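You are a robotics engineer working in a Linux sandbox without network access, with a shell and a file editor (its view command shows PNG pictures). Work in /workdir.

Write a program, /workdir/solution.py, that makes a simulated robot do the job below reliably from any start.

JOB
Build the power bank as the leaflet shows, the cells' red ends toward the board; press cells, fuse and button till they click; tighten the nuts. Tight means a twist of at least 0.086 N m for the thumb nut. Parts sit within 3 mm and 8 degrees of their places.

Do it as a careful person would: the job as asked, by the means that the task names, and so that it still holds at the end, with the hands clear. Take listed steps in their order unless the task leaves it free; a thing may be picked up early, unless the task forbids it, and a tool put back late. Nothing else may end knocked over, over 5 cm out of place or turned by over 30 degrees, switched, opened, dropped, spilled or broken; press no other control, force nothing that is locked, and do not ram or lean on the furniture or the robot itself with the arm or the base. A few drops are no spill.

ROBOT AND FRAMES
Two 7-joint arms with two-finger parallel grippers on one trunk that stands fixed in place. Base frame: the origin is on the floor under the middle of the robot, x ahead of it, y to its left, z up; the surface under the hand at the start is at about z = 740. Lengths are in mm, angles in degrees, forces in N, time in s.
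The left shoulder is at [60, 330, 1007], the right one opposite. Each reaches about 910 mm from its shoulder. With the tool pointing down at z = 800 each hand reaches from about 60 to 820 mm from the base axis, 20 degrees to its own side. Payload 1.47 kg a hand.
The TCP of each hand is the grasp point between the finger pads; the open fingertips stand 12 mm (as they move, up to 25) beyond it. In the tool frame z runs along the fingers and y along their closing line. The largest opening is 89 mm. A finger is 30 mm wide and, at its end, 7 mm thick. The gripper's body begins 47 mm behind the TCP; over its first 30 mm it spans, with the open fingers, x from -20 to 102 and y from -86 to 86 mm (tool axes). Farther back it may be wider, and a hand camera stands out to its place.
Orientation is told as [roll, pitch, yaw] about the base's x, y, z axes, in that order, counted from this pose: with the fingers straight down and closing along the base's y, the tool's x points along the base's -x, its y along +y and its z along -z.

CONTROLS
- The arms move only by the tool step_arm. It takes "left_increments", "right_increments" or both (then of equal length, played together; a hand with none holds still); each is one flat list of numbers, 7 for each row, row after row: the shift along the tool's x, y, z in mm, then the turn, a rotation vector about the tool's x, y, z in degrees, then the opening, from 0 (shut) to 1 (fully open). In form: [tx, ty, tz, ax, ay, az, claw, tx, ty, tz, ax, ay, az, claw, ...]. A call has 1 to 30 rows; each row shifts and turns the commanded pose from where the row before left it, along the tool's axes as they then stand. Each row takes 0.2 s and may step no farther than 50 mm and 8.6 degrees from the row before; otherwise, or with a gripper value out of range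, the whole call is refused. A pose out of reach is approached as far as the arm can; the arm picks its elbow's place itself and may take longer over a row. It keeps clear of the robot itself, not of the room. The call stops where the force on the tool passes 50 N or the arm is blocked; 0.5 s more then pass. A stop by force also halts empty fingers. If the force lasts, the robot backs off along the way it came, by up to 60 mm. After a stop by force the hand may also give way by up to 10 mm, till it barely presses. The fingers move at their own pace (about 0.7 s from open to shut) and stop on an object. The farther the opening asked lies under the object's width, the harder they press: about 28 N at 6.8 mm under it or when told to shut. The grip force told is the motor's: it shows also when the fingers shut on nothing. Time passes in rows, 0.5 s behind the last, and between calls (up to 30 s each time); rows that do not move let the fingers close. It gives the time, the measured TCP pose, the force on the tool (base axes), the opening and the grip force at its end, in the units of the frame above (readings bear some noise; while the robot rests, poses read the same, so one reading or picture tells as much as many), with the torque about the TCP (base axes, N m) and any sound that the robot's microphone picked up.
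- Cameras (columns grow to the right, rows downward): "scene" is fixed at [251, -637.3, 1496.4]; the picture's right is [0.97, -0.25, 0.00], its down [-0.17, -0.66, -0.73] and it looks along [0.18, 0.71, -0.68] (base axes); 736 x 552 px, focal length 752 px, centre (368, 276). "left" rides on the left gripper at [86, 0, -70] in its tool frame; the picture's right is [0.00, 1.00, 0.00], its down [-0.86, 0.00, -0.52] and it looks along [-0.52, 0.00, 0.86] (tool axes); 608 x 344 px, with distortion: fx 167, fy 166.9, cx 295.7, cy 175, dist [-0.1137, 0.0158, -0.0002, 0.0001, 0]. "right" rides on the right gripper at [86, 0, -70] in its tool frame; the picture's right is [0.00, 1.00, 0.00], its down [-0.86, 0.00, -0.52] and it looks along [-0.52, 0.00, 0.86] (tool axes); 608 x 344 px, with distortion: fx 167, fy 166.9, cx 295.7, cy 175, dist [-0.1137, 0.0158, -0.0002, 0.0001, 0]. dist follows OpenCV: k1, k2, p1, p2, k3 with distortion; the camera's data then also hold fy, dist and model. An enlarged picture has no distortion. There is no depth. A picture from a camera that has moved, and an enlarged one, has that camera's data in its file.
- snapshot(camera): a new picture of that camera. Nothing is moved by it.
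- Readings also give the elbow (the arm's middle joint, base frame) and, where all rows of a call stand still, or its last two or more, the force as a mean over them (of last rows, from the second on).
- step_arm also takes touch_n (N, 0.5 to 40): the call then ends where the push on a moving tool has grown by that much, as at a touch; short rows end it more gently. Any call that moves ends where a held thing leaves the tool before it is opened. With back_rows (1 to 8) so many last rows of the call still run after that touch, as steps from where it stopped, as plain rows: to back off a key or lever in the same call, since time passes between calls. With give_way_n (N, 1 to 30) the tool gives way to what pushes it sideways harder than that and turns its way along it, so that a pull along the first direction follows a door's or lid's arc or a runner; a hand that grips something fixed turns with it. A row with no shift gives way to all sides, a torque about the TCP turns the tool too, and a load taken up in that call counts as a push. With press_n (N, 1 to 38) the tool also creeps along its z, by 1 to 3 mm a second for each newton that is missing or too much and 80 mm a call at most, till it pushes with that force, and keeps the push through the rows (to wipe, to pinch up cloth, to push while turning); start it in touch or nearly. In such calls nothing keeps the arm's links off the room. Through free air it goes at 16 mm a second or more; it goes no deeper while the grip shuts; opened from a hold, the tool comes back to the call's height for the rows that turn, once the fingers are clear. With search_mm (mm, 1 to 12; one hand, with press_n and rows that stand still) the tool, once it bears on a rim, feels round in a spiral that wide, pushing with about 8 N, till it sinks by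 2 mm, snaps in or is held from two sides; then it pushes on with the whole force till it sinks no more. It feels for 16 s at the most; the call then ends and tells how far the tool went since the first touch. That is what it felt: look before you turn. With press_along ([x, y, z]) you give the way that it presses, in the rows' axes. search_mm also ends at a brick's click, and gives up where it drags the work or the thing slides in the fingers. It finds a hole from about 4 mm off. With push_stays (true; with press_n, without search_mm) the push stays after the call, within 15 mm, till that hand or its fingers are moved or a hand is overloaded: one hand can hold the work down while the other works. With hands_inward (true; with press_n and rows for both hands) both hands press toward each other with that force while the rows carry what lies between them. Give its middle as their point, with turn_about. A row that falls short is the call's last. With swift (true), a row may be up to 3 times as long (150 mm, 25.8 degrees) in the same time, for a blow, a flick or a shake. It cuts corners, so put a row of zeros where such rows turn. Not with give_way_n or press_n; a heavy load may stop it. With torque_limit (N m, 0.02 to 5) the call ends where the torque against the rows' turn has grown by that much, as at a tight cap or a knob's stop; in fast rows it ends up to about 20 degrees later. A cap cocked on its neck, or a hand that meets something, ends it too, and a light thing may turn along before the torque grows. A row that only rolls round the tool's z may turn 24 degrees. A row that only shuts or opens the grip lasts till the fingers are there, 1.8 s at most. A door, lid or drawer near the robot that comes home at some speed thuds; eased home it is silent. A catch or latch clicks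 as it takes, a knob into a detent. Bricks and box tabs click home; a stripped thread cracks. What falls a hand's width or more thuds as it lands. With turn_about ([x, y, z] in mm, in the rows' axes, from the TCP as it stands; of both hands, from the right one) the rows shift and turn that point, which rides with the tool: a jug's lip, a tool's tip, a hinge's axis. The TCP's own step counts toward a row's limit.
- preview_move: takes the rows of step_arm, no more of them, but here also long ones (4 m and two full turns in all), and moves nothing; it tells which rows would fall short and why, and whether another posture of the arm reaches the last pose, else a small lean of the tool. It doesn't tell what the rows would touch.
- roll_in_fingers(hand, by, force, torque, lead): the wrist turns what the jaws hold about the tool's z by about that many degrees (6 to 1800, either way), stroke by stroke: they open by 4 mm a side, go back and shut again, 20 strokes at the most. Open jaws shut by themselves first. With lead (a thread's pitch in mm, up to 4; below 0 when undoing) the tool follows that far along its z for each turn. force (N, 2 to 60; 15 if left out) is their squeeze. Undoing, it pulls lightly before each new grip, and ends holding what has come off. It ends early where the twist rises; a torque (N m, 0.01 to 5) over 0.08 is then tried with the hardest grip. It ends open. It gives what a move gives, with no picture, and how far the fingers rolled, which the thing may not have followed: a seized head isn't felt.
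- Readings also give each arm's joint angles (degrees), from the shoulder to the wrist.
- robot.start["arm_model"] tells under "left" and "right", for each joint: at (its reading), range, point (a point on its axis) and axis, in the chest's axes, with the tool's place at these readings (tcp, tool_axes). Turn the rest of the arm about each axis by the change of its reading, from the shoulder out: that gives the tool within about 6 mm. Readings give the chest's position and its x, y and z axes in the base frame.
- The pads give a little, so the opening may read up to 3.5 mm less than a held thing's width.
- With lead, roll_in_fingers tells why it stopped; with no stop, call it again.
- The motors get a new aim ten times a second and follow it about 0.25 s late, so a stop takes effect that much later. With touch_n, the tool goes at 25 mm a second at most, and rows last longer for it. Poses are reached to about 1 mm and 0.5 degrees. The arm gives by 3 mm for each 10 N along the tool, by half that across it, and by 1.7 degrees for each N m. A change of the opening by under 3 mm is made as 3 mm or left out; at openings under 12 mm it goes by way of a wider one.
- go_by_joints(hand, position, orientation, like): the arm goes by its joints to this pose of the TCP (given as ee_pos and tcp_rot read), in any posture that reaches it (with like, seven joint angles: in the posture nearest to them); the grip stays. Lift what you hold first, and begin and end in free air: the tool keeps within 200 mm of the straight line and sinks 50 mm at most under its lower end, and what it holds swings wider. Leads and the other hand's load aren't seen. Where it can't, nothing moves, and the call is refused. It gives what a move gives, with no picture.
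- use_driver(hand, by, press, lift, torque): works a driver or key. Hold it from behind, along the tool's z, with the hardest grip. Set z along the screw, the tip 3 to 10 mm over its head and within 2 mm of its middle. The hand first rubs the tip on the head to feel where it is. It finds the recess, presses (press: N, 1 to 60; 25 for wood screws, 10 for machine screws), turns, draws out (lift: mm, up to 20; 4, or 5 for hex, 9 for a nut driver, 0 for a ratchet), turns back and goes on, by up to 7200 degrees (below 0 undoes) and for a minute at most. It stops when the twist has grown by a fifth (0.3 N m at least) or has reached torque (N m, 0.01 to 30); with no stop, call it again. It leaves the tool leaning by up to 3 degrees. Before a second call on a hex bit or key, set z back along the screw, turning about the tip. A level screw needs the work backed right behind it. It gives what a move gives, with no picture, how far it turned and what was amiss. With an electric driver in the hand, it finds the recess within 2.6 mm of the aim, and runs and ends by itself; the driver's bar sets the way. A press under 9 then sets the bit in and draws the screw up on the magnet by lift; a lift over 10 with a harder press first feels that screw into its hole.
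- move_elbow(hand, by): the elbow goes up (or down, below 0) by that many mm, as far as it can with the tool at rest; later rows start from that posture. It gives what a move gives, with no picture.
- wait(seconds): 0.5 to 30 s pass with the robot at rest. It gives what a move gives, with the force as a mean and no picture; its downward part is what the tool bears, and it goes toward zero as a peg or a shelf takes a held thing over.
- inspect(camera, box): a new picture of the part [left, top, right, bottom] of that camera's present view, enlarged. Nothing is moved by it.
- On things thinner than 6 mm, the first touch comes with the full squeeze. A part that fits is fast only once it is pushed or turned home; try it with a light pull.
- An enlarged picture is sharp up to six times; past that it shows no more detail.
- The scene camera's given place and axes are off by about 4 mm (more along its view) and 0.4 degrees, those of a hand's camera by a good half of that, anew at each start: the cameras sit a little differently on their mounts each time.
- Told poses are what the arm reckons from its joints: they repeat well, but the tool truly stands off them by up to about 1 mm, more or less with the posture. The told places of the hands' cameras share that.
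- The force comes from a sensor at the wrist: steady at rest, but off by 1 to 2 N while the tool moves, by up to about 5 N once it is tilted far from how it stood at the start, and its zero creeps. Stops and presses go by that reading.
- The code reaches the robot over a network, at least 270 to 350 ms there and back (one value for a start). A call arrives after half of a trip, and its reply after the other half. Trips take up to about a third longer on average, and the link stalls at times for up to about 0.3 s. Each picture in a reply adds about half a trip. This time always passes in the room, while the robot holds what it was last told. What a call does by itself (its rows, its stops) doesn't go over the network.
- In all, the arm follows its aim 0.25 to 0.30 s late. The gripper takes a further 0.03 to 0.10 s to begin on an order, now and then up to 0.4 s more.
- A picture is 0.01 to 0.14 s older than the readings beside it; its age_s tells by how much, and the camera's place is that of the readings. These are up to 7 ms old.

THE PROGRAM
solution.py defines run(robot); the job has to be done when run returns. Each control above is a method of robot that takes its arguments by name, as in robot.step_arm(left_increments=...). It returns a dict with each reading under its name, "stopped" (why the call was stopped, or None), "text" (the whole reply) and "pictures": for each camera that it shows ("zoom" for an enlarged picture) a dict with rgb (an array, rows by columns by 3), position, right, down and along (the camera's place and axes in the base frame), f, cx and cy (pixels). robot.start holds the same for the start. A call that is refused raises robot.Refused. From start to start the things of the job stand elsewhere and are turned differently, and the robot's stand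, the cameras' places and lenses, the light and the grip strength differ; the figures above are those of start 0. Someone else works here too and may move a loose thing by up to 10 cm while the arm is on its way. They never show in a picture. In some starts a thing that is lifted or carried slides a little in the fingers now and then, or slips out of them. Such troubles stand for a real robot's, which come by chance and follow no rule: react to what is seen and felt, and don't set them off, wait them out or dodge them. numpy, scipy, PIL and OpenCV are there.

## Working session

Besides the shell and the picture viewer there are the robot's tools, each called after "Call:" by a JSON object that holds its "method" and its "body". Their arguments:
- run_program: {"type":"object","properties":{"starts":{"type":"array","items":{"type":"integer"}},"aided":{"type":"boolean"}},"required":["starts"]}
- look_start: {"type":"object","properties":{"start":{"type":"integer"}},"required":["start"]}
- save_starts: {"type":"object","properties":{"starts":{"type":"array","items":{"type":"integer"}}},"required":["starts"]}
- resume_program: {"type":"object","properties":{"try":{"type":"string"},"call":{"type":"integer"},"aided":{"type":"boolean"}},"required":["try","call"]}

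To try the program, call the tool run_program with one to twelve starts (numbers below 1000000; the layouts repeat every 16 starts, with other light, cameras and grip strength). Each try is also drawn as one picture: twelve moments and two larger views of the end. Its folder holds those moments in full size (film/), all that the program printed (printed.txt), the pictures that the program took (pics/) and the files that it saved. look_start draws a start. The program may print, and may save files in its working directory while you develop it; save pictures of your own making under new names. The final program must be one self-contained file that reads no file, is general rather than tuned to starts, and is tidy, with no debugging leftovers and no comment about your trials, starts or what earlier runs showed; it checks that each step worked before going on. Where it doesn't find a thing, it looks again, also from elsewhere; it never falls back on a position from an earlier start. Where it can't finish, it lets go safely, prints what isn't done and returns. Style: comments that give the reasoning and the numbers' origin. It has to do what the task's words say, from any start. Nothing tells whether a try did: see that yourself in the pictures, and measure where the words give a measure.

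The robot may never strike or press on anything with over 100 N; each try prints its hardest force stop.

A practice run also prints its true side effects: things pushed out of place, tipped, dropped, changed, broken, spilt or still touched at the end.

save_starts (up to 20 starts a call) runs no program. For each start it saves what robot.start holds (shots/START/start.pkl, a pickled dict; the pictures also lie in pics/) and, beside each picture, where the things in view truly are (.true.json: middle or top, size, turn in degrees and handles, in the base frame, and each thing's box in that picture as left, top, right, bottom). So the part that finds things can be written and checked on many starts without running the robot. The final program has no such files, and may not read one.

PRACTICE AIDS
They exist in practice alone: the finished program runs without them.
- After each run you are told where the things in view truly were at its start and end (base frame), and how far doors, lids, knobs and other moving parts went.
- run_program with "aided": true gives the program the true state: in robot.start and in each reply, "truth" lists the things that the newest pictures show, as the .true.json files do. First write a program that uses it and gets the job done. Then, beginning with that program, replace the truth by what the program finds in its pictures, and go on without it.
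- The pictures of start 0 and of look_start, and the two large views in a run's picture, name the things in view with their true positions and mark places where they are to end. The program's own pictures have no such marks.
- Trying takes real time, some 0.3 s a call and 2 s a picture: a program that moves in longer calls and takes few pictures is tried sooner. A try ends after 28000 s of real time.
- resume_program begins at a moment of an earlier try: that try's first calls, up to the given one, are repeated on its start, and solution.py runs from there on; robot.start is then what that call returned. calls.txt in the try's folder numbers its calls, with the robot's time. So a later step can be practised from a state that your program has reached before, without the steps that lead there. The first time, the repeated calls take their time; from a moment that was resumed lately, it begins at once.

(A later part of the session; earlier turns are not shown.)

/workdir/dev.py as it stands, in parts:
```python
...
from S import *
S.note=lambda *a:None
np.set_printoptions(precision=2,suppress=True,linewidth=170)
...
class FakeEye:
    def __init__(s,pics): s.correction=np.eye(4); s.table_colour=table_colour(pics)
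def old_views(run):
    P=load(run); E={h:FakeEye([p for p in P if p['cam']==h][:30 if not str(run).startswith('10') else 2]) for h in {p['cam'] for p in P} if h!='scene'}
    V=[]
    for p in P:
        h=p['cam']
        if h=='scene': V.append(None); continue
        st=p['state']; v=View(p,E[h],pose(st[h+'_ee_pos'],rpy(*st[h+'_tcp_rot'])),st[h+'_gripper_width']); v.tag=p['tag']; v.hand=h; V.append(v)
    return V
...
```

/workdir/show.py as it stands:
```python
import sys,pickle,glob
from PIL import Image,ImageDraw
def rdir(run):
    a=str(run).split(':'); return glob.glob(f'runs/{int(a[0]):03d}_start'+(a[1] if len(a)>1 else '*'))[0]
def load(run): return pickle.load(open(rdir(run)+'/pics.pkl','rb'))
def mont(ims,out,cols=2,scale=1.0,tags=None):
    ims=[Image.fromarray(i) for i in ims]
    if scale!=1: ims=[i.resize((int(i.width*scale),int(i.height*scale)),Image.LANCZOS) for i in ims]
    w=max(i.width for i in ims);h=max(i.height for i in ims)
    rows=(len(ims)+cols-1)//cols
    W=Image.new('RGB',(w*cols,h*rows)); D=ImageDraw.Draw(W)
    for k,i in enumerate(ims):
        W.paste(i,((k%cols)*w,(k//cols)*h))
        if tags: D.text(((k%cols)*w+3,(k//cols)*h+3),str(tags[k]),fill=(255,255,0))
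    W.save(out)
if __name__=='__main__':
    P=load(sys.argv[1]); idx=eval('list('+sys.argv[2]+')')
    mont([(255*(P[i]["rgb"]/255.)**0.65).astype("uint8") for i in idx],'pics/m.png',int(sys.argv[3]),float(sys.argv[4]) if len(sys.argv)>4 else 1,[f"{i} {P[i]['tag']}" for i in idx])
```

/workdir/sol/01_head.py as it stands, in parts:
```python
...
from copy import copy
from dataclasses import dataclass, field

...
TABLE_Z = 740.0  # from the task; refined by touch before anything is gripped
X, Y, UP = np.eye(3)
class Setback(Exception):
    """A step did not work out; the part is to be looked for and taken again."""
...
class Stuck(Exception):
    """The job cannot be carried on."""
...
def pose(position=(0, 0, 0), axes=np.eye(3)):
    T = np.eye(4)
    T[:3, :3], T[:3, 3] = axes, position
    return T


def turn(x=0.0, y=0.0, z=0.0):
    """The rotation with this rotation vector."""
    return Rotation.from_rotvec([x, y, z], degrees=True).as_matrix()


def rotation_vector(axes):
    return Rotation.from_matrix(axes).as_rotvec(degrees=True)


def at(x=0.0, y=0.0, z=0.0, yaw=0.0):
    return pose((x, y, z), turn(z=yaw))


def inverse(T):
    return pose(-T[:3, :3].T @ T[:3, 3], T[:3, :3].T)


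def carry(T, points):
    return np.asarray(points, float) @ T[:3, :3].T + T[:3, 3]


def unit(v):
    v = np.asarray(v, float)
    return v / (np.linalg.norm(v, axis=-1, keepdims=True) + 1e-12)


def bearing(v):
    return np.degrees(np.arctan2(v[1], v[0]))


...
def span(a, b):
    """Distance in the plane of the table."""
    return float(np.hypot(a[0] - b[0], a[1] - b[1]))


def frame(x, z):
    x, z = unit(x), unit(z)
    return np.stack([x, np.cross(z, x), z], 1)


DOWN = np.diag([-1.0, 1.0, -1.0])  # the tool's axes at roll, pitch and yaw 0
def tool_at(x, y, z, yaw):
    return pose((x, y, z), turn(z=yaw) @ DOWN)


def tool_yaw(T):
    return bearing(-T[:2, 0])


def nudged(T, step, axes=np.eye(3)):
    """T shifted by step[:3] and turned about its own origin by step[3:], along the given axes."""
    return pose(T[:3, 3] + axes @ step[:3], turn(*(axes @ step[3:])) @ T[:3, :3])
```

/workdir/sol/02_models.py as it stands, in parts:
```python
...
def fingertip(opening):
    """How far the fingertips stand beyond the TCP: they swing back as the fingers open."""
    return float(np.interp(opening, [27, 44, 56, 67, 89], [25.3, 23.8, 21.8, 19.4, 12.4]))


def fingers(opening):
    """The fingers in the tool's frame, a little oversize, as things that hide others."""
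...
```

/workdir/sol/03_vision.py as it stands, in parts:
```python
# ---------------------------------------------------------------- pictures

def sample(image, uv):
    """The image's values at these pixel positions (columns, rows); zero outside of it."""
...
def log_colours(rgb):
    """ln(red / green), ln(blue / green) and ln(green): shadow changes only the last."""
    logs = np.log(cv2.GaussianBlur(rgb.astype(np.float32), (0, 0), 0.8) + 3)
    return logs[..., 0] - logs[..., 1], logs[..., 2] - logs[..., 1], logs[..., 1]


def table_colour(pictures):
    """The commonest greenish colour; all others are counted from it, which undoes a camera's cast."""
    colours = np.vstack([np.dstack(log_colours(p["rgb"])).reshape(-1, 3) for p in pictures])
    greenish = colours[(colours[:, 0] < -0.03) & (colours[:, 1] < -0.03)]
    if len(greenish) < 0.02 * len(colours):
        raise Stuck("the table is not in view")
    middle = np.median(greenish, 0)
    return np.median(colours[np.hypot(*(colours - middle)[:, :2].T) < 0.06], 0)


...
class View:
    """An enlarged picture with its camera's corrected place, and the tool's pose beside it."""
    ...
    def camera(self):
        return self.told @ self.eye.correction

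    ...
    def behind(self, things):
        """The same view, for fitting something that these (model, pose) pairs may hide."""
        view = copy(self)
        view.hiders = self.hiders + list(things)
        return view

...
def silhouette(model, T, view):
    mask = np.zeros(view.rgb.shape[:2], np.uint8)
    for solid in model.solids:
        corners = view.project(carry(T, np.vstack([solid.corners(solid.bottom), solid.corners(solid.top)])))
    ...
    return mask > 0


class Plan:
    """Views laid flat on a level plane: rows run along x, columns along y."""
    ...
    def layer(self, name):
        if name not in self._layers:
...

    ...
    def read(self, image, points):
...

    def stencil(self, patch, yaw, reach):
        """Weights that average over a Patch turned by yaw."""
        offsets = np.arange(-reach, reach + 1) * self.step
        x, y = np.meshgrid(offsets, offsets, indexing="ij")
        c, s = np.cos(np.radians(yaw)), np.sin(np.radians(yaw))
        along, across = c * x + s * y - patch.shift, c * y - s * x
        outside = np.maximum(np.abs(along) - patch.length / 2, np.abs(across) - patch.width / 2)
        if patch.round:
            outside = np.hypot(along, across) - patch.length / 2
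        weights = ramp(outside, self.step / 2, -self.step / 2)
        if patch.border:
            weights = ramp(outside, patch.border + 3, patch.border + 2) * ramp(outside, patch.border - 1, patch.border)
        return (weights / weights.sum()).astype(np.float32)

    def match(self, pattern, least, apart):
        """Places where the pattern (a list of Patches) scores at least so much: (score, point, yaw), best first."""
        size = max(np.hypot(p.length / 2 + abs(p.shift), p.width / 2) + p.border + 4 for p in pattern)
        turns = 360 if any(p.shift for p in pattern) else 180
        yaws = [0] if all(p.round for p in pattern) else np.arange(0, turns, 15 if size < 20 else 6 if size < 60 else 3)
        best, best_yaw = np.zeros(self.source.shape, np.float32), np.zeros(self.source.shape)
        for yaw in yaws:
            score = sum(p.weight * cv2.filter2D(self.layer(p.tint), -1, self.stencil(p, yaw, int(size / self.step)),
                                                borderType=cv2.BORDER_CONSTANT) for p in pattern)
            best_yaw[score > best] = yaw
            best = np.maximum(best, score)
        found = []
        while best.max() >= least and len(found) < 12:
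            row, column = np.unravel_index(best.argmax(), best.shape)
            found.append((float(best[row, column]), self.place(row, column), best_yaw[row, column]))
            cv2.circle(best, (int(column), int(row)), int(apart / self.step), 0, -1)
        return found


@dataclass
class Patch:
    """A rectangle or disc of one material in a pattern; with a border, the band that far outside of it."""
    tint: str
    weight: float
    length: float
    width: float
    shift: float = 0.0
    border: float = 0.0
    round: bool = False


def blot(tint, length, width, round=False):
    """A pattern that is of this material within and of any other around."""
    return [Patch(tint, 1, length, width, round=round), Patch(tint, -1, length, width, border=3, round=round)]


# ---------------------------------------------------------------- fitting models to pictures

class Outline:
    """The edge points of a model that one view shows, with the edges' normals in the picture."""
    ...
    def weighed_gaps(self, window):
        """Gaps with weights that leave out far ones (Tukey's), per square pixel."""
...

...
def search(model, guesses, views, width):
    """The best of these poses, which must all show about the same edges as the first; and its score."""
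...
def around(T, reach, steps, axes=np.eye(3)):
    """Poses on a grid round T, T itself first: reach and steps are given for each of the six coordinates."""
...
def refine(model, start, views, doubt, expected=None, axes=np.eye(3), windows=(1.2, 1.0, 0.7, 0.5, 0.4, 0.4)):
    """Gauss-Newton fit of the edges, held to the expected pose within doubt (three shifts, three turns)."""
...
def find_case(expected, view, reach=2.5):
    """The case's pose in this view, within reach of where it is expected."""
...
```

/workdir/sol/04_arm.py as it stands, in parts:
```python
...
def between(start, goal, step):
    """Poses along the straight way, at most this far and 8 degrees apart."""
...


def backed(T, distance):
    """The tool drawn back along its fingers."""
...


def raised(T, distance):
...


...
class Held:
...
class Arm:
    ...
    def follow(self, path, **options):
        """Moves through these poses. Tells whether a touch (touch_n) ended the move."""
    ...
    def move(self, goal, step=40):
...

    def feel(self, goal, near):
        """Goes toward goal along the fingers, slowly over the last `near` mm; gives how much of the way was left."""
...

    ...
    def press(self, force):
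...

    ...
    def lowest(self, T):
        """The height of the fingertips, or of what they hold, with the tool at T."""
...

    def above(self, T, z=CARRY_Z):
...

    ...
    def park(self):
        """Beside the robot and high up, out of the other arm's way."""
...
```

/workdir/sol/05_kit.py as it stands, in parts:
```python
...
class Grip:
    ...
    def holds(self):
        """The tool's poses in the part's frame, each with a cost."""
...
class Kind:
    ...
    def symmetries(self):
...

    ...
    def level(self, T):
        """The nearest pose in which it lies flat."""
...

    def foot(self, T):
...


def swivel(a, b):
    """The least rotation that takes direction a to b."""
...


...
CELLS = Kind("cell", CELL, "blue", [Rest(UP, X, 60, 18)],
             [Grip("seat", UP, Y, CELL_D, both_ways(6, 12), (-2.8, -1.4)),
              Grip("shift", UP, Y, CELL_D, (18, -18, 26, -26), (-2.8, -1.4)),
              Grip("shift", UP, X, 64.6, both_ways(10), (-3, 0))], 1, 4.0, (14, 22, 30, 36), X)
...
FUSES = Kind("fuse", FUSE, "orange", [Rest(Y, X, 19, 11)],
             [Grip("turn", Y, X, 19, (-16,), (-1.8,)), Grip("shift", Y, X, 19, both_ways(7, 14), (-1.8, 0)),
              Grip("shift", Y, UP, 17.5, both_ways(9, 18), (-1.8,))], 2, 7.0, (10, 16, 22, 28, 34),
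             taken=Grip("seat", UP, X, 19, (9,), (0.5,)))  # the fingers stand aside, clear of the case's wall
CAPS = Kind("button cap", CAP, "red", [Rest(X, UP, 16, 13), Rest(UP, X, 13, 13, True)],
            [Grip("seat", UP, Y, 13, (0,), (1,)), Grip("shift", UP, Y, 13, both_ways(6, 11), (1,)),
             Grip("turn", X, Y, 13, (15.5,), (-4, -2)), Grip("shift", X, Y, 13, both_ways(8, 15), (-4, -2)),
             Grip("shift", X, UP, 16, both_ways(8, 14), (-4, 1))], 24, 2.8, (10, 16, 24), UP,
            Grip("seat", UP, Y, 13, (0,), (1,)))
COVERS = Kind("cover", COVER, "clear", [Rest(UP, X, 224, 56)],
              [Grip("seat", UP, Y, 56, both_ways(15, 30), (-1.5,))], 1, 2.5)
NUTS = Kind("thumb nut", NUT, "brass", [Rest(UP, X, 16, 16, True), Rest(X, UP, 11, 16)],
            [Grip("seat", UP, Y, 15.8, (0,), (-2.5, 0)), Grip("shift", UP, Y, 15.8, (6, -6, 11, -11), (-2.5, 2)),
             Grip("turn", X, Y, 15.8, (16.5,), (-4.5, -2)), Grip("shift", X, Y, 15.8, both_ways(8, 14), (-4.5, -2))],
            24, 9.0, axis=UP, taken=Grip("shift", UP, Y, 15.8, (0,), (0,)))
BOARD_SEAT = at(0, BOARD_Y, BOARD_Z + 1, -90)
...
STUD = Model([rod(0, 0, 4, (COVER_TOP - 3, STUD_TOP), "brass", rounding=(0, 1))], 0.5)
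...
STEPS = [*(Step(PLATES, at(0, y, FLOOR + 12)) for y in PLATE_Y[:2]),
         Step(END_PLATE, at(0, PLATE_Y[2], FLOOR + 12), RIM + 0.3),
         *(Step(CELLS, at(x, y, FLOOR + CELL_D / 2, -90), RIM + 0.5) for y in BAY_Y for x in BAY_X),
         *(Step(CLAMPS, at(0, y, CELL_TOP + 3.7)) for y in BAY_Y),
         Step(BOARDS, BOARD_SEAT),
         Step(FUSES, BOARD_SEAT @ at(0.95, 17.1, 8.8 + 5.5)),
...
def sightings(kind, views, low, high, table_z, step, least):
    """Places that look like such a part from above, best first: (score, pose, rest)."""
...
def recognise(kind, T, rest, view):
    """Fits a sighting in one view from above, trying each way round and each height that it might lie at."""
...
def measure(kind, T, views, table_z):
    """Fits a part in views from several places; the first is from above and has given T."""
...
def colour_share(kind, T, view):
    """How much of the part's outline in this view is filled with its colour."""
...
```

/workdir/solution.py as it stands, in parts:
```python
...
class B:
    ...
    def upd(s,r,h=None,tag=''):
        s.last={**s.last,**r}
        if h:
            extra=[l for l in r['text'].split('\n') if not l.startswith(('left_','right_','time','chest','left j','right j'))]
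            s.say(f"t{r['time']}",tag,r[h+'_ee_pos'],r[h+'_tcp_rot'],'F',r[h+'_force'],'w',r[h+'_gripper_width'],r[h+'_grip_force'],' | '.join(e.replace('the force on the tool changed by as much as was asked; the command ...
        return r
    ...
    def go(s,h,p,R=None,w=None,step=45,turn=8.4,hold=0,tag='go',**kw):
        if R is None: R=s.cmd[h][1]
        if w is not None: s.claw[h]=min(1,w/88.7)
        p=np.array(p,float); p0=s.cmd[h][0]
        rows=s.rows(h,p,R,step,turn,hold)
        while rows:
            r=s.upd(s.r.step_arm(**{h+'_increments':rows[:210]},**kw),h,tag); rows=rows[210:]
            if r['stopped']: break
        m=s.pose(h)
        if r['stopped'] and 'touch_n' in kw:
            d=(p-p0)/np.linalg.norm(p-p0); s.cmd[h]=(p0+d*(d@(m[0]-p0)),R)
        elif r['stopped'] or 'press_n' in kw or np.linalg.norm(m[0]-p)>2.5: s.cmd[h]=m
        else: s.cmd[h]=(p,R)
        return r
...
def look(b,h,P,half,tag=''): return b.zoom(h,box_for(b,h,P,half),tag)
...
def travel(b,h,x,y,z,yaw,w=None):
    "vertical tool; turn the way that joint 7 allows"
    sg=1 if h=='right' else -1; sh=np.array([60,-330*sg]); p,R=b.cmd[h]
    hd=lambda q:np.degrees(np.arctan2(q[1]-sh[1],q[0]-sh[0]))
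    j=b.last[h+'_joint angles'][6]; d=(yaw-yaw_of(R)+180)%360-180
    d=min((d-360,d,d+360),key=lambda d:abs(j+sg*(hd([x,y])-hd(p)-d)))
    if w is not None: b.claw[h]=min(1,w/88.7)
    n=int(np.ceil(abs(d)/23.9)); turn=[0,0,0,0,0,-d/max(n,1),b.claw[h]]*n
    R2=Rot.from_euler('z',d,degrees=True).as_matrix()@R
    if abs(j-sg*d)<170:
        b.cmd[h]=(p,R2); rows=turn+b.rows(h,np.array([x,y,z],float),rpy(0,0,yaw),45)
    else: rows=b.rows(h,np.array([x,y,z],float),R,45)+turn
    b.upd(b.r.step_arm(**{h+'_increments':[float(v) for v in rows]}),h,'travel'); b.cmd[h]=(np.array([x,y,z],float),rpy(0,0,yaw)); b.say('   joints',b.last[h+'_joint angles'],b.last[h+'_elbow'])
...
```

View /workdir/pics/m.png

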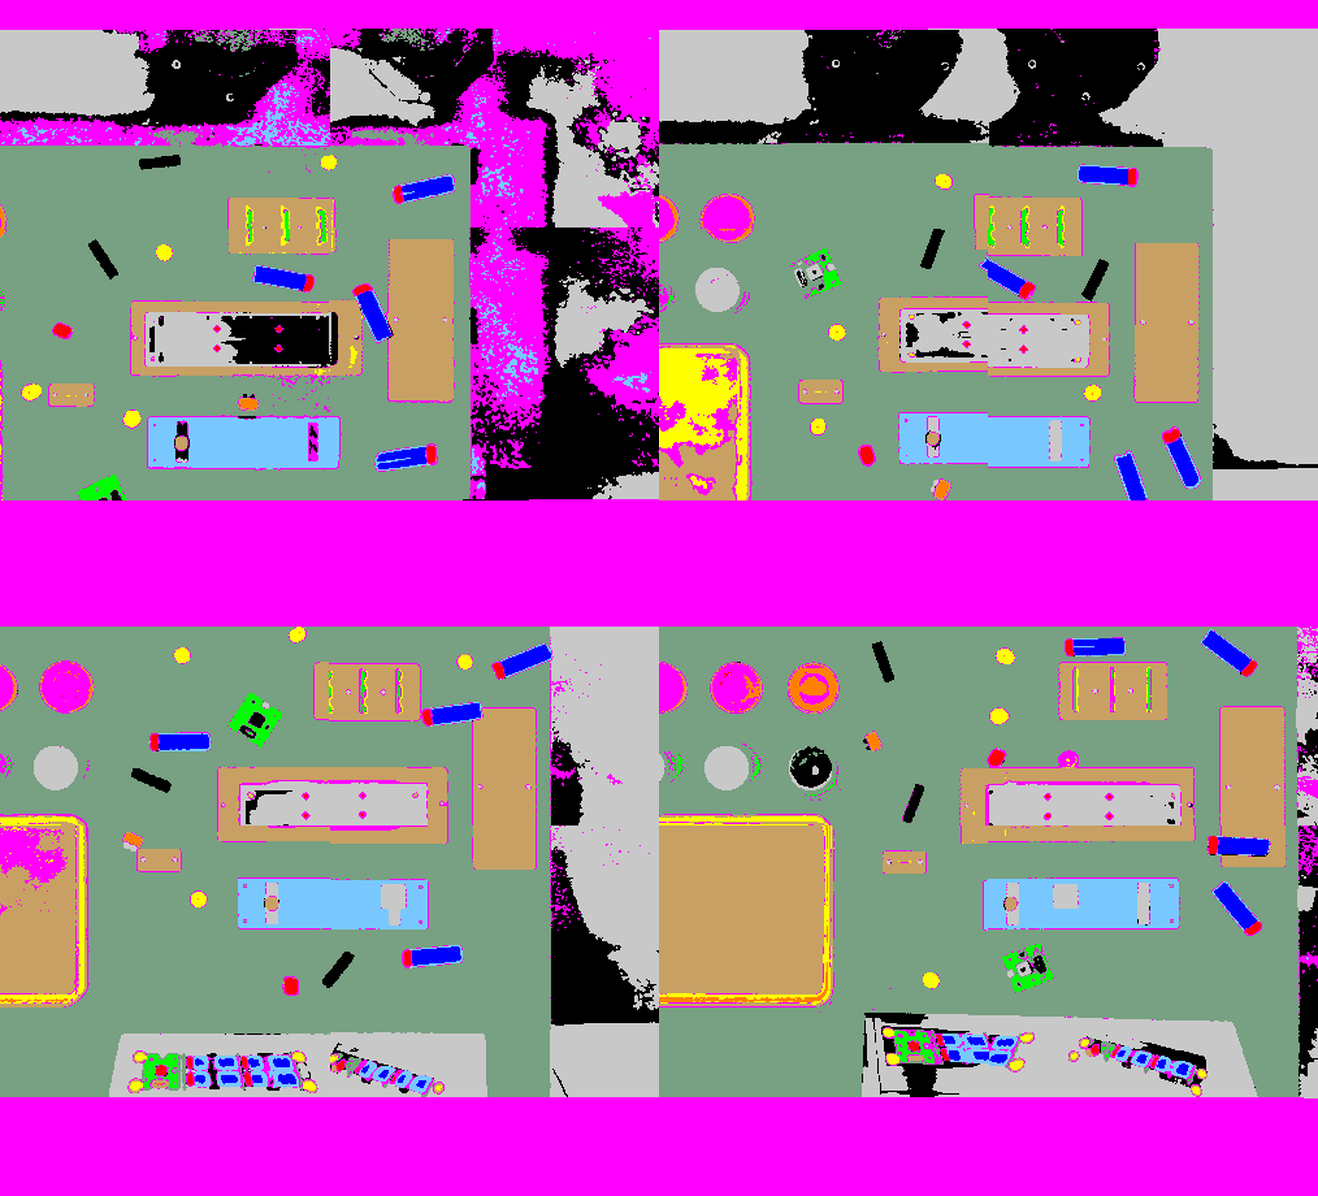

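```bash
cd /workdir && python3 - <<'E'
s=open('sol/03_vision.py').read()
old=s[s.index("def blot("):s.index("# ---------------------------------------------------------------- fitting")]
s=s.replace(old,'''def blot(tint, length, width, round=False):
    """A pattern that is of this material within and of any other around, best of the table's."""
    return [Patch(name, sign * weight, length, width, border=border, round=round)
            for name, weight in ((tint, 1), ("table", -0.3)) for sign, border in ((1, 0), (-1, 3))]


''')
s=s.replace("    shift: float = 0.0\n","").replace(" - patch.shift","").replace(" + abs(p.shift)","").replace("        turns = 360 if any(p.shift for p in pattern) else 180\n","").replace("np.arange(0, turns,","np.arange(0, 180,")
open('sol/03_vision.py','w').write(s)
E
cat > sol/06_bench.py <<'E'
# ---------------------------------------------------------------- the bench

def square(middle, half):
    return np.array(middle) + [(x, y, 0) for x in (-half, half) for y in (-half, half)]


class Bench:
    """What views from high up tell: the table's edges, the leaflet's foot, free places and likely parts."""
    LOW, HIGH = (160, -400), (860, 400)  # all that the arms reach in front of the robot

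    def __init__(self, views):
        self.views, self.leads = views, {}
        self.plan = plan = Plan(views, self.LOW, self.HIGH, TABLE_Z, 2)
        table = cv2.medianBlur((plan.layer("table") > 0.5).astype(np.uint8), 3)
        self.room = cv2.distanceTransform(table, cv2.DIST_L2, 3) * plan.step
        count, labels, stats, _ = cv2.connectedComponentsWithStats((self.room > 6).astype(np.uint8))
        if count < 2:
            raise Stuck("the table is not in view")
        areas = stats[1:, cv2.CC_STAT_AREA]
        wide = np.isin(labels, 1 + np.flatnonzero(areas > 0.1 * areas.max())).astype(np.uint8)
        self.top = cv2.fillConvexPoly(np.zeros(table.shape, np.float32), cv2.convexHull(cv2.findNonZero(wide)), 1)
        self.last_x = self.LOW[0] + plan.step * (len(table) - table[::-1].argmax(0))  # where the table is last seen

    def case_guess(self):
        """The case is the long grey thing on a wooden jig."""
        pattern = [Patch("grey", 1, 216, 50), Patch("grey", -1, 224, 56, border=8), Patch("wood", 0.5, 224, 56, border=6)]
        found = Plan(self.views, self.LOW, self.HIGH, TABLE_Z + 20, 3).match(pattern, 0.9, 250)
        return at(*found[0][1][:2], TABLE_Z, found[0][2] - 90) if found else None

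    def leaflet_foot(self, case):
        ys = self.LOW[1] + self.plan.step * np.arange(len(self.last_x))
        return np.percentile(self.last_x[np.abs(ys - case[1, 3]) < 200], 10)

    def on_table(self, points):
        return self.plan.read(self.top, points) > 0.5

    def leads_for(self, kind):
        """Where such parts seem to lie. The list is kept, so that a lead is followed only once."""
        if kind.name not in self.leads:
            found = []
            for _, T, _ in sightings(kind, self.views, self.LOW, self.HIGH, TABLE_Z, 2, 0.45):
                if self.on_table(square(T[:3, 3], 8)).any() and all(span(T[:3, 3], p) > 15 for p in found):
                    found.append(T[:3, 3])
            self.leads[kind.name] = found
        return self.leads[kind.name]


class Relief:
    """How high things stand round a part, told from their colours in a view from above."""
    HEIGHTS = {"table": 0, "wood": 7.2, "black": 8, "brass": 12, "orange": 12, "red": 20, "blue": 20, "clear": 20, "green": 28}
    UNKNOWN = 40

    def __init__(self, view, kind, T, bench, table_z, built):
        self.plan = plan = Plan([view], T[:2, 3] - 90, T[:2, 3] + 90, table_z, 1)
        shares = np.array([plan.layer(t) for t in self.HEIGHTS] + [np.full(plan.known.shape, 0.4)])
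        heights = np.array([*self.HEIGHTS.values(), self.UNKNOWN], np.float32)[shares.argmax(0)]
        places = np.stack(np.meshgrid(*(np.arange(n) + low for n, low in zip(heights.shape, plan.low)), indexing="ij"), -1)
        heights[~bench.on_table(places) | ~plan.known] = 0
        itself = cv2.dilate(silhouette(kind.model, T, view).astype(np.uint8), np.ones((5, 5), np.uint8))
        heights[sample(itself, plan.pixels[0]) > 0] = 0
        heights = cv2.morphologyEx(heights, cv2.MORPH_OPEN, np.ones((3, 3), np.uint8))  # blended colours along edges
        # The power bank is known better from its models than from its colours.
        solids = [carry(P, np.vstack([s.corners(s.bottom), s.corners(s.top)])) for model, P in built for s in model.solids]
        for corners in sorted(solids, key=lambda c: c[:, 2].max()):
            hull = cv2.convexHull(np.round((corners[:, :2] - plan.low)[:, ::-1] * 16).astype(np.int32))
            cv2.fillConvexPoly(heights, hull, float(corners[:, 2].max() - table_z), shift=4)
        self.heights = heights + table_z

    def overlap(self, points):
        """How many of these points lie under the surface of something."""
        rows, columns = np.clip(np.round(points[:, :2] - self.plan.low).astype(int), 0, len(self.heights) - 2).T
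        heights = self.heights[rows, columns]
        return int(((heights > points[:, 2]) & (heights > self.plan.z + 1)).sum())


@cache
def finger_soles(width, opening, margin):
    """Points, 1.5 mm apart, on the undersides of the fingers and on the way that they close along."""
    points, inner = [], width / 2 + 1
    for rise, thickness in ((0, 7.5), (8, 9), (17, 16), (38, 40)):
        outer = opening / 2 + thickness + margin
        ys = np.linspace(inner, outer, int((outer - inner) / 1.5) + 2)
        points += [(x, side * y, fingertip(width) - rise)
                   for x in np.linspace(-15 - margin, 15 + margin, 21) for y in ys for side in (-1, 1)]
        inner = outer
    return np.array(points)


E
sed -i 's/^from dataclasses import dataclass, field/from dataclasses import dataclass, field\nfrom functools import cache/' sol/01_head.py
cat > sol/07_job.py <<'E'
# ---------------------------------------------------------------- the job

# The outermost points of the gripper and its camera, in the tool's frame.
HAND = np.array([(x, side * y, z) for x, y, z in ((108, 28, -47), (20, 86, -47), (-20, 86, -47), (15, 50, 20), (-15, 50, 20))
                 for side in (-1, 1)], float)


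@dataclass
class Grasp:
    cost: float
    arm: Arm
    grip: Grip
    tool: np.ndarray
    opening: float
    part: np.ndarray  # the part's pose, out of its symmetric ones, that the grip refers to


def squared(pose_in_hand, grip):
    """A part's pose between the pads once they have centred and aligned it."""
    across = pose_in_hand[:3, :3] @ grip.across
    return pose(pose_in_hand[:3, 3] * [1, 0, 1], swivel(across, Y * np.sign(across[1])) @ pose_in_hand[:3, :3])


class Job:
    def __init__(self, robot):
        self.arms = [Arm(robot, "right"), Arm(robot, "left")]
        self.robot, self.done, self.surveys = robot, [], 0
        self.bench, self.leaflet_x = None, np.inf
        self.hints = []   # places to look at first for the present step's part
        self.failed = []  # tool poses at which the fingers met something

    def other(self, arm):
        return self.arms[arm is self.arms[0]]

    def strain(self, arm, T):
        points = carry(T, HAND)  # the leaflet leans back by 31 degrees from its foot
        return arm.strain(T) if (points[:, 0] < self.leaflet_x - 8 + 0.55 * (points[:, 2] - TABLE_Z)).all() else np.inf

    def go(self, arm, goal, opening=None):
        self.other(arm).park()
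        arm.travel(goal, opening)

    def built(self, arm, but=None):
        """The models of what has been put together so far, with their poses."""
        things = [(CASE, arm.case)] + [(step.kind.model, arm.case @ step.seat) for step in self.done]
        return [thing for thing in things if thing[0] is not but]

    # ------------------------------------------------------------ getting to know the place

    def survey(self):
        """Maps the bench from high up; each time from another place, as glare and shadows depend on it."""
        x, views = (500, 400, 590)[self.surveys % 3], []
        self.surveys += 1
        for arm in self.arms:
            arm.rise()
        for arm in sorted(self.arms, key=lambda a: a.parked):
            arm.travel(tool_at(x, 200 * arm.side, 1040, 90 * arm.side), OPEN)
        for arm in self.arms:
            own = [arm.eye.look([(a, b * arm.side, TABLE_Z) for a in xs for b in ys])
                   for xs in ((160, 520), (500, 860)) for ys in ((-10, 200), (190, 400))]
            if arm.eye.table_colour is None:
                arm.eye.table_colour = table_colour(own)
            views += own
        self.bench = Bench(views)

    def find_kit(self):
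        for _ in range(3):
            self.survey()
            case = self.bench.case_guess()
            if case is not None:
                self.leaflet_x = self.bench.leaflet_foot(case)
                note("case", case[:3, 3], "leaflet", self.leaflet_x)  # dev
                for arm in self.arms:
                    case = self.calibrate(arm, case)
                return
        raise Stuck("the case was not found")

    def calibrate(self, arm, case):
        """Corrects the arm's camera from four sides of the case, and feels how high the case's rim is."""
        views = []
        for roll, height in ((-120, 165), (-40, 95), (40, 165), (120, 95))[::1 if arm.joints[6] < 0 else -1]:
            heading = bearing(case[:3, 3] - arm.shoulder)
            self.go(arm, tool_at(*case[:2, 3], TABLE_Z + height, heading + arm.side * (roll + 180)), OPEN)
            views.append(arm.eye.look(square(carry(case, (0, 0, 20)), 60)))
        fits = [[find_case(case @ at(yaw=yaw), view, 9) for view in views] for yaw in (0, 180)]
        fits = max(fits, key=lambda both: sum(fit.match for fit in both))  # which end is the board's
        middle = np.mean([fit.pose[:3, 3] for fit in fits], 0)
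        case = at(*middle[:2], TABLE_Z, bearing(sum(fit.pose[:3, 0] for fit in fits)))
        note("cal fits", [round(f.match, 2) for f in fits], case[:3, 3], bearing(case[:3, 0]))  # dev
        rim = carry(case, (-26.5, 24, RIM + fingertip(0)))
        touch = min((tool_at(*rim, bearing(case[:3, 0]) + yaw) for yaw in (0, 180)), key=arm.strain)
        arm.travel(arm.above(touch), 0)
        if not arm.feel(raised(touch, -5), 11):
            raise Stuck("the case is not where it was seen")
        arm.table_z = TABLE_Z + arm.tool[2, 3] - rim[2]
        arm.rise()
        arm.case = calibrate(arm.eye, views, raised(case, arm.table_z - TABLE_Z))
        note("calibrated", arm.hand, arm.table_z, six(arm.eye.correction), six(arm.case))  # dev
        return case

    # ------------------------------------------------------------ finding a part and a way to grip it

    def look_down(self, kind, point, arms):
        """A view from straight above the point. The camera rides 86 mm beside the TCP."""
        big, options = kind is COVERS, []
        for arm in arms:
            for yaw in range(0, 360, 15):
                T = tool_at(*point[:2], TABLE_Z + (190 if big else 115), yaw) @ at(x=-86)
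                far = np.hypot(*arm.wrist(T @ at(x=86))[:2])
                options.append((self.strain(arm, T) + 3 * (not NEAREST < far < FARTHEST) + 0.3 * arm.parked, arm, T))
        cost, arm, T = min(options, key=lambda o: o[0])
        if cost == np.inf:
            return None, None
        self.go(arm, T, OPEN)
        return arm, arm.eye.look(square((*point[:2], TABLE_Z), 125 if big else 62))

    def spot(self, kind, point, arms):
        """Looks for a loose part near the point; gives the arm that saw it, its pose and the view, or None."""
        arm, view = self.look_down(kind, point, arms)
        if arm is None:
            return None
        seen, reach = view.behind(self.built(arm)), 130 if kind is COVERS else 85
        found = sightings(kind, [view], point[:2] - reach, point[:2] + reach, arm.table_z, 2 if kind is COVERS else 1, 0.35)
        for score, T, rest in sorted(found[:5], key=lambda f: span(f[1][:3, 3], point) / 100 - f[0]):
            fit = recognise(kind, T, rest, seen)
            share = colour_share(kind, fit.pose, view)
            note("spot", kind.name, score, six(fit.pose), fit.match, share, view=seen, fits=[(kind.model, fit.pose)])  # dev
            taken = any(s.kind.model is kind.model and span((arm.case @ s.seat)[:3, 3], fit.pose[:3, 3]) < 9
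                        and abs((arm.case @ s.seat)[2, 3] - fit.pose[2, 3]) < 12 for s in self.done)
            if fit.match > 0.4 and share > 0.2 and not taken:
                return arm, fit.pose, view
        return None

    def locate(self, step):
        """Follows the hints and then the map's leads; when they run out, maps the bench anew."""
        kind, last = step.kind, None
        for fresh in range(4):
            if fresh:
                self.survey()
            leads = self.bench.leads_for(kind)
            leads[:] = [p for p in leads if p[0] < self.leaflet_x - 5]
            leads.sort(key=lambda p: bool(np.all(np.abs(carry(inverse(self.arms[0].case), p)[:2]) < (34, 118))))
            if last is not None and leads:  # most likely it is the one nearest to where it was missed
                leads.insert(0, leads.pop(int(np.argmin([span(p, last) for p in leads[:4]]))))
            for _ in range(len(self.hints) + min(len(leads), 5)):
                hinted = bool(self.hints)
                point = self.hints.pop() if hinted else leads.pop(0)
                found = self.spot(kind, point, self.arms)
                if found:
                    leads[:] = [p for p in leads if span(p, found[1][:3, 3]) > 15]
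                    return found
                last = point if last is None else last
                if not fresh:
                    break
        raise Stuck(f"no {kind.name} was found")

    def seat_strain(self, arm, step, hold):
        """The least strain with which a part that is held so goes into its seat, and its turn there."""
        return min(((self.strain(arm, arm.case @ step.seat @ S @ hold), S) for S in step.kind.symmetries()), key=lambda o: o[0])

    def grasps(self, step, T, arms):
        """All grasps that the arms can do on a part at T, with their costs, obstacles aside."""
        kind = step.kind
        for grip in kind.grips:
            parts = [T @ S for S in kind.symmetries()]
            upward = [P[2, :3] @ grip.up for P in parts]
            parts = [P for P, up in zip(parts, upward) if up > max(0.75, max(upward) - 1e-3 - (1 - max(upward)) * (grip.up[2] > 0))]
            for arm in arms if parts else []:
                for hold, cost in grip.holds():
                    if grip.use == "seat":
                        cost += self.seat_strain(arm, step, hold)[0]
                    elif grip.use == "turn" and kind.taken.use == "seat":
                        cost += min(self.seat_strain(self.other(arm), step, h)[0] for h, _ in kind.taken.holds())
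                    # Any grip will do to shift a part to where a better one can be had.
                    use = "shift" if cost == np.inf else grip.use
                    cost = (0.5 if cost == np.inf else cost) + 4 * (use == "shift")
                    for P in parts:
                        tool, lean = self.leaning(arm, P @ hold, grip.width)
                        if lean and use != "shift":
                            continue
                        total = cost + self.strain(arm, tool) + lean / 10
                        if total < np.inf:
                            yield Grasp(total, arm, replace(grip, use=use), tool, 0, P)

    @staticmethod
    def leaning(arm, tool, width):
        """Beyond the reach of an upright tool, it leans outward about its fingertips. Gives the pose and the angle."""
        wrist = arm.wrist(tool)
        beyond = np.linalg.norm(wrist) - FARTHEST
        if not 0 < beyond < 100:
            return tool, 0.0
        angle = np.degrees(np.arcsin((beyond + 3) / (WRIST + fingertip(width))))
        tips = at(z=fingertip(width))
        leant = nudged(tool @ tips, np.array([0, 0, 0, *(angle * unit(np.cross(wrist, UP)))])) @ inverse(tips)
        corners = [(x, y, fingertip(width)) for x in (-15, 15) for y in (-width / 2 - 8, width / 2 + 8)]
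        return raised(leant, max(0.0, arm.table_z + 0.7 - carry(leant, corners)[:, 2].min())), angle

    def plan(self, step, T, relief, arms, present):
        """The best grasp that leaves the fingers clear of what lies round the part."""
        best = None
        for grasp in sorted(self.grasps(step, T, arms), key=lambda g: g.cost):
            if best and grasp.cost > best.cost:
                break
            grasp.cost += 0.6 * (grasp.arm is not present)
            grasp.cost += 6 * sum(span(F[:3, 3], grasp.tool[:3, 3]) < 5 and abs(F[:3, 0] @ grasp.tool[:3, 0]) > 0.97
                                  for F in self.failed)
            for gap, tight in ((4.5, 0), (2.8, 0.4), (1.6, 1.0)):
                opening = max(grasp.grip.width + 2 * gap, 12.5)  # narrower openings are reached by way of a wide one
                hits, near = (relief.overlap(carry(grasp.tool, finger_soles(grasp.grip.width, opening, margin)))
                              for margin in (0, 2))
                cost = grasp.cost + tight + min(near, 20) / 25 + (5 + hits / 10 if hits > 3 else hits / 2)
                if best is None or cost < best.cost:
                    best = replace(grasp, cost=cost, opening=opening)
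        if best is None:
            raise Setback("it lies so that no hand can take it")
        note("plan", best.arm.hand, best.grip.use, best.cost, best.opening, best.tool[:3, 3], tool_yaw(best.tool))  # dev
        return best

    def aim_at(self, step):
        """Finds the part and brings a hand over it. Gives the grasp, measured from two places at least."""
        kind = step.kind
        arm, T, view = self.locate(step)
        self.hints = [T[:3, 3]]
        grasp = self.plan(step, T, Relief(view, kind, T, self.bench, arm.table_z, self.built(arm)), self.arms, arm)
        if grasp.arm is not arm:
            found = self.spot(kind, T[:3, 3], [grasp.arm])
            if not found:
                raise Setback("it is no longer where it was")
            arm, T, view = found
            grasp = self.plan(step, T, Relief(view, kind, T, self.bench, arm.table_z, self.built(arm)), [arm], arm)
        views = [view.behind(self.built(arm))]
        for _ in range(3):
            hover = self.hover(arm, grasp.tool)
            arm.travel(hover, grasp.opening)
            points = carry(T, kind.model.corners)
            views.append(arm.eye.look(np.vstack([points, square(T[:3, 3], 30)])).behind(self.built(arm)))
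            fit = measure(kind, T, views, arm.table_z)
            note("measure", six(fit.pose), fit.match, view=views[-1], fits=[(kind.model, fit.pose)])  # dev
            if fit.match < 0.3:
                raise Setback("it is no longer where it was")
            T = fit.pose
            relief = Relief(view, kind, T, self.bench, arm.table_z, self.built(arm))
            grasp = self.plan(step, T, relief, [arm], arm)
            off = inverse(hover) @ self.hover(arm, grasp.tool)
            if span(off[:3, 3], (0, 0)) < 13 and np.linalg.norm(rotation_vector(off[:3, :3])) < 32:
                break
        return grasp

    @staticmethod
    def hover(arm, tool):
        return backed(tool, max(CARRY_Z - arm.lowest(tool), 35) / -tool[2, 2])

    # ------------------------------------------------------------ handling a part

    def take(self, kind, grasp):
        arm = grasp.arm
        if abs(grasp.opening - arm.asked) > 0.1:
            arm.grip(OPEN if abs(grasp.opening - arm.asked) < 3.2 and grasp.opening > 60 else grasp.opening + 8)
            arm.grip(grasp.opening)
        way = arm.left(grasp.tool)
        arm.follow(between(arm.aim, backed(grasp.tool, way - 4), 10))
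        left = arm.feel(grasp.tool, 4)
        if left > 1.8:
            self.failed.append(grasp.tool)
            raise Setback("the fingers met something on the way down")
        if left:
            arm.move(backed(arm.tool, 1.0))
        self.close(arm, kind, grasp.grip, grasp.part)
        arm.move(self.hover(arm, arm.aim), 20)

    @staticmethod
    def close(arm, kind, grip, T):
        arm.grip(0)
        if not grip.width - min(3.5, grip.width / 2) < arm.opening < grip.width + 2:  # the pads give a little
            arm.grip(max(grip.width, arm.opening) + 9)
            raise Setback("the fingers did not close on it as they should")
        arm.held = Held(kind.model, squared(inverse(arm.tool) @ T, grip))

    def set_down(self, arm, step):
        """Lays the held part on a free place, turned so that a hand can go on with it from there."""
        kind, plan = step.kind, self.bench.plan
        now = arm.aim @ arm.held.pose
        flat = kind.level(now)
        flat[2, 3] += arm.table_z - kind.foot(flat)
        places = np.array([plan.place(*index) for index in np.argwhere(self.bench.room[::5, ::5] > 22) * 5])
        half = max(np.ptp(kind.model.corners[:, 0]) / 2 - 8, 0)
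        options = []
        for yaw in range(0, 360, 20):
            along = half * (turn(z=yaw) @ flat[:3, 0])
            room = np.min([plan.read(self.bench.room, places + t * along) for t in (-1, 0, 1)], 0)
            merit = np.minimum(room, 45) - np.hypot(places[:, 0] - 430, places[:, 1]) / 20
            options += [(merit[i], pose((*places[i, :2], flat[2, 3]), turn(z=yaw) @ flat[:3, :3])) for i in merit.argsort()[-12:]]
        for _, T in sorted(options, key=lambda o: -o[0]):
            tool = T @ inverse(arm.held.pose)
            if self.strain(arm, tool) < 0.7 and any(g.grip.use != "shift" and g.cost < 1.5 for g in self.grasps(step, T, self.arms)):
                break
        else:
            T, tool = flat, flat @ inverse(arm.held.pose)
        note("set down", six(T))  # dev
        self.go(arm, self.hover(arm, tool))
        arm.feel(backed(tool, -3), 7)
        arm.grip(max(arm.opening + 8, 12.5))
        arm.move(self.hover(arm, arm.aim), 20)
        self.hints = [T[:3, 3]]

    def hand_over(self, giver, step):
        """Turns a lying part upright: the hands meet at a right angle, each leaning by 45 degrees."""
        kind, taker, side = step.kind, self.other(giver), giver.side
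        x = giver.case[0, 3]
        place = np.array([x + (75 if x < 480 else -75), 0, TABLE_Z + 120])  # beside the case, in case it should fall
        part = pose(place, frame((0, side, -1), (0, -side, -1)) @ giver.held.pose[:3, :3])
        giver.travel(part @ inverse(giver.held.pose))
        part = giver.tool @ giver.held.pose
        options = [(taker.strain(part @ S @ hold) + (self.seat_strain(taker, step, hold)[0] if kind.taken.use == "seat" else 0),
                    S, hold) for S in kind.symmetries() for hold, _ in kind.taken.holds()
                   if kind.axis is None or abs((part @ S @ hold)[0, 1]) > 0.99]
        _, S, hold = min(options, key=lambda o: o[0])
        part, views = part @ S, []
        for stand_off in (at(-35, 0, -65), at(0, 0, -20)):
            goal = part @ hold @ stand_off
            taker.follow(between(taker.aim, goal, 20) + [goal]) if views else taker.travel(goal, max(kind.taken.width + 12, 14))
            views.append(taker.eye.look(part[:3, 3] + 25 * np.vstack([np.eye(3), -np.eye(3)]))
                         .behind([(fingers(giver.opening), giver.tool @ at(z=-1))]))
        axes = giver.tool[:3, :3]
        T, _ = search(kind.model, around(part, (3, 3, 3, 0, 0, 0), (0.75,) * 6, axes), views, 0.8)
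        fit = refine(kind.model, T, views, (2, 2, 2, 0.7, 3, 0.7), part, axes)
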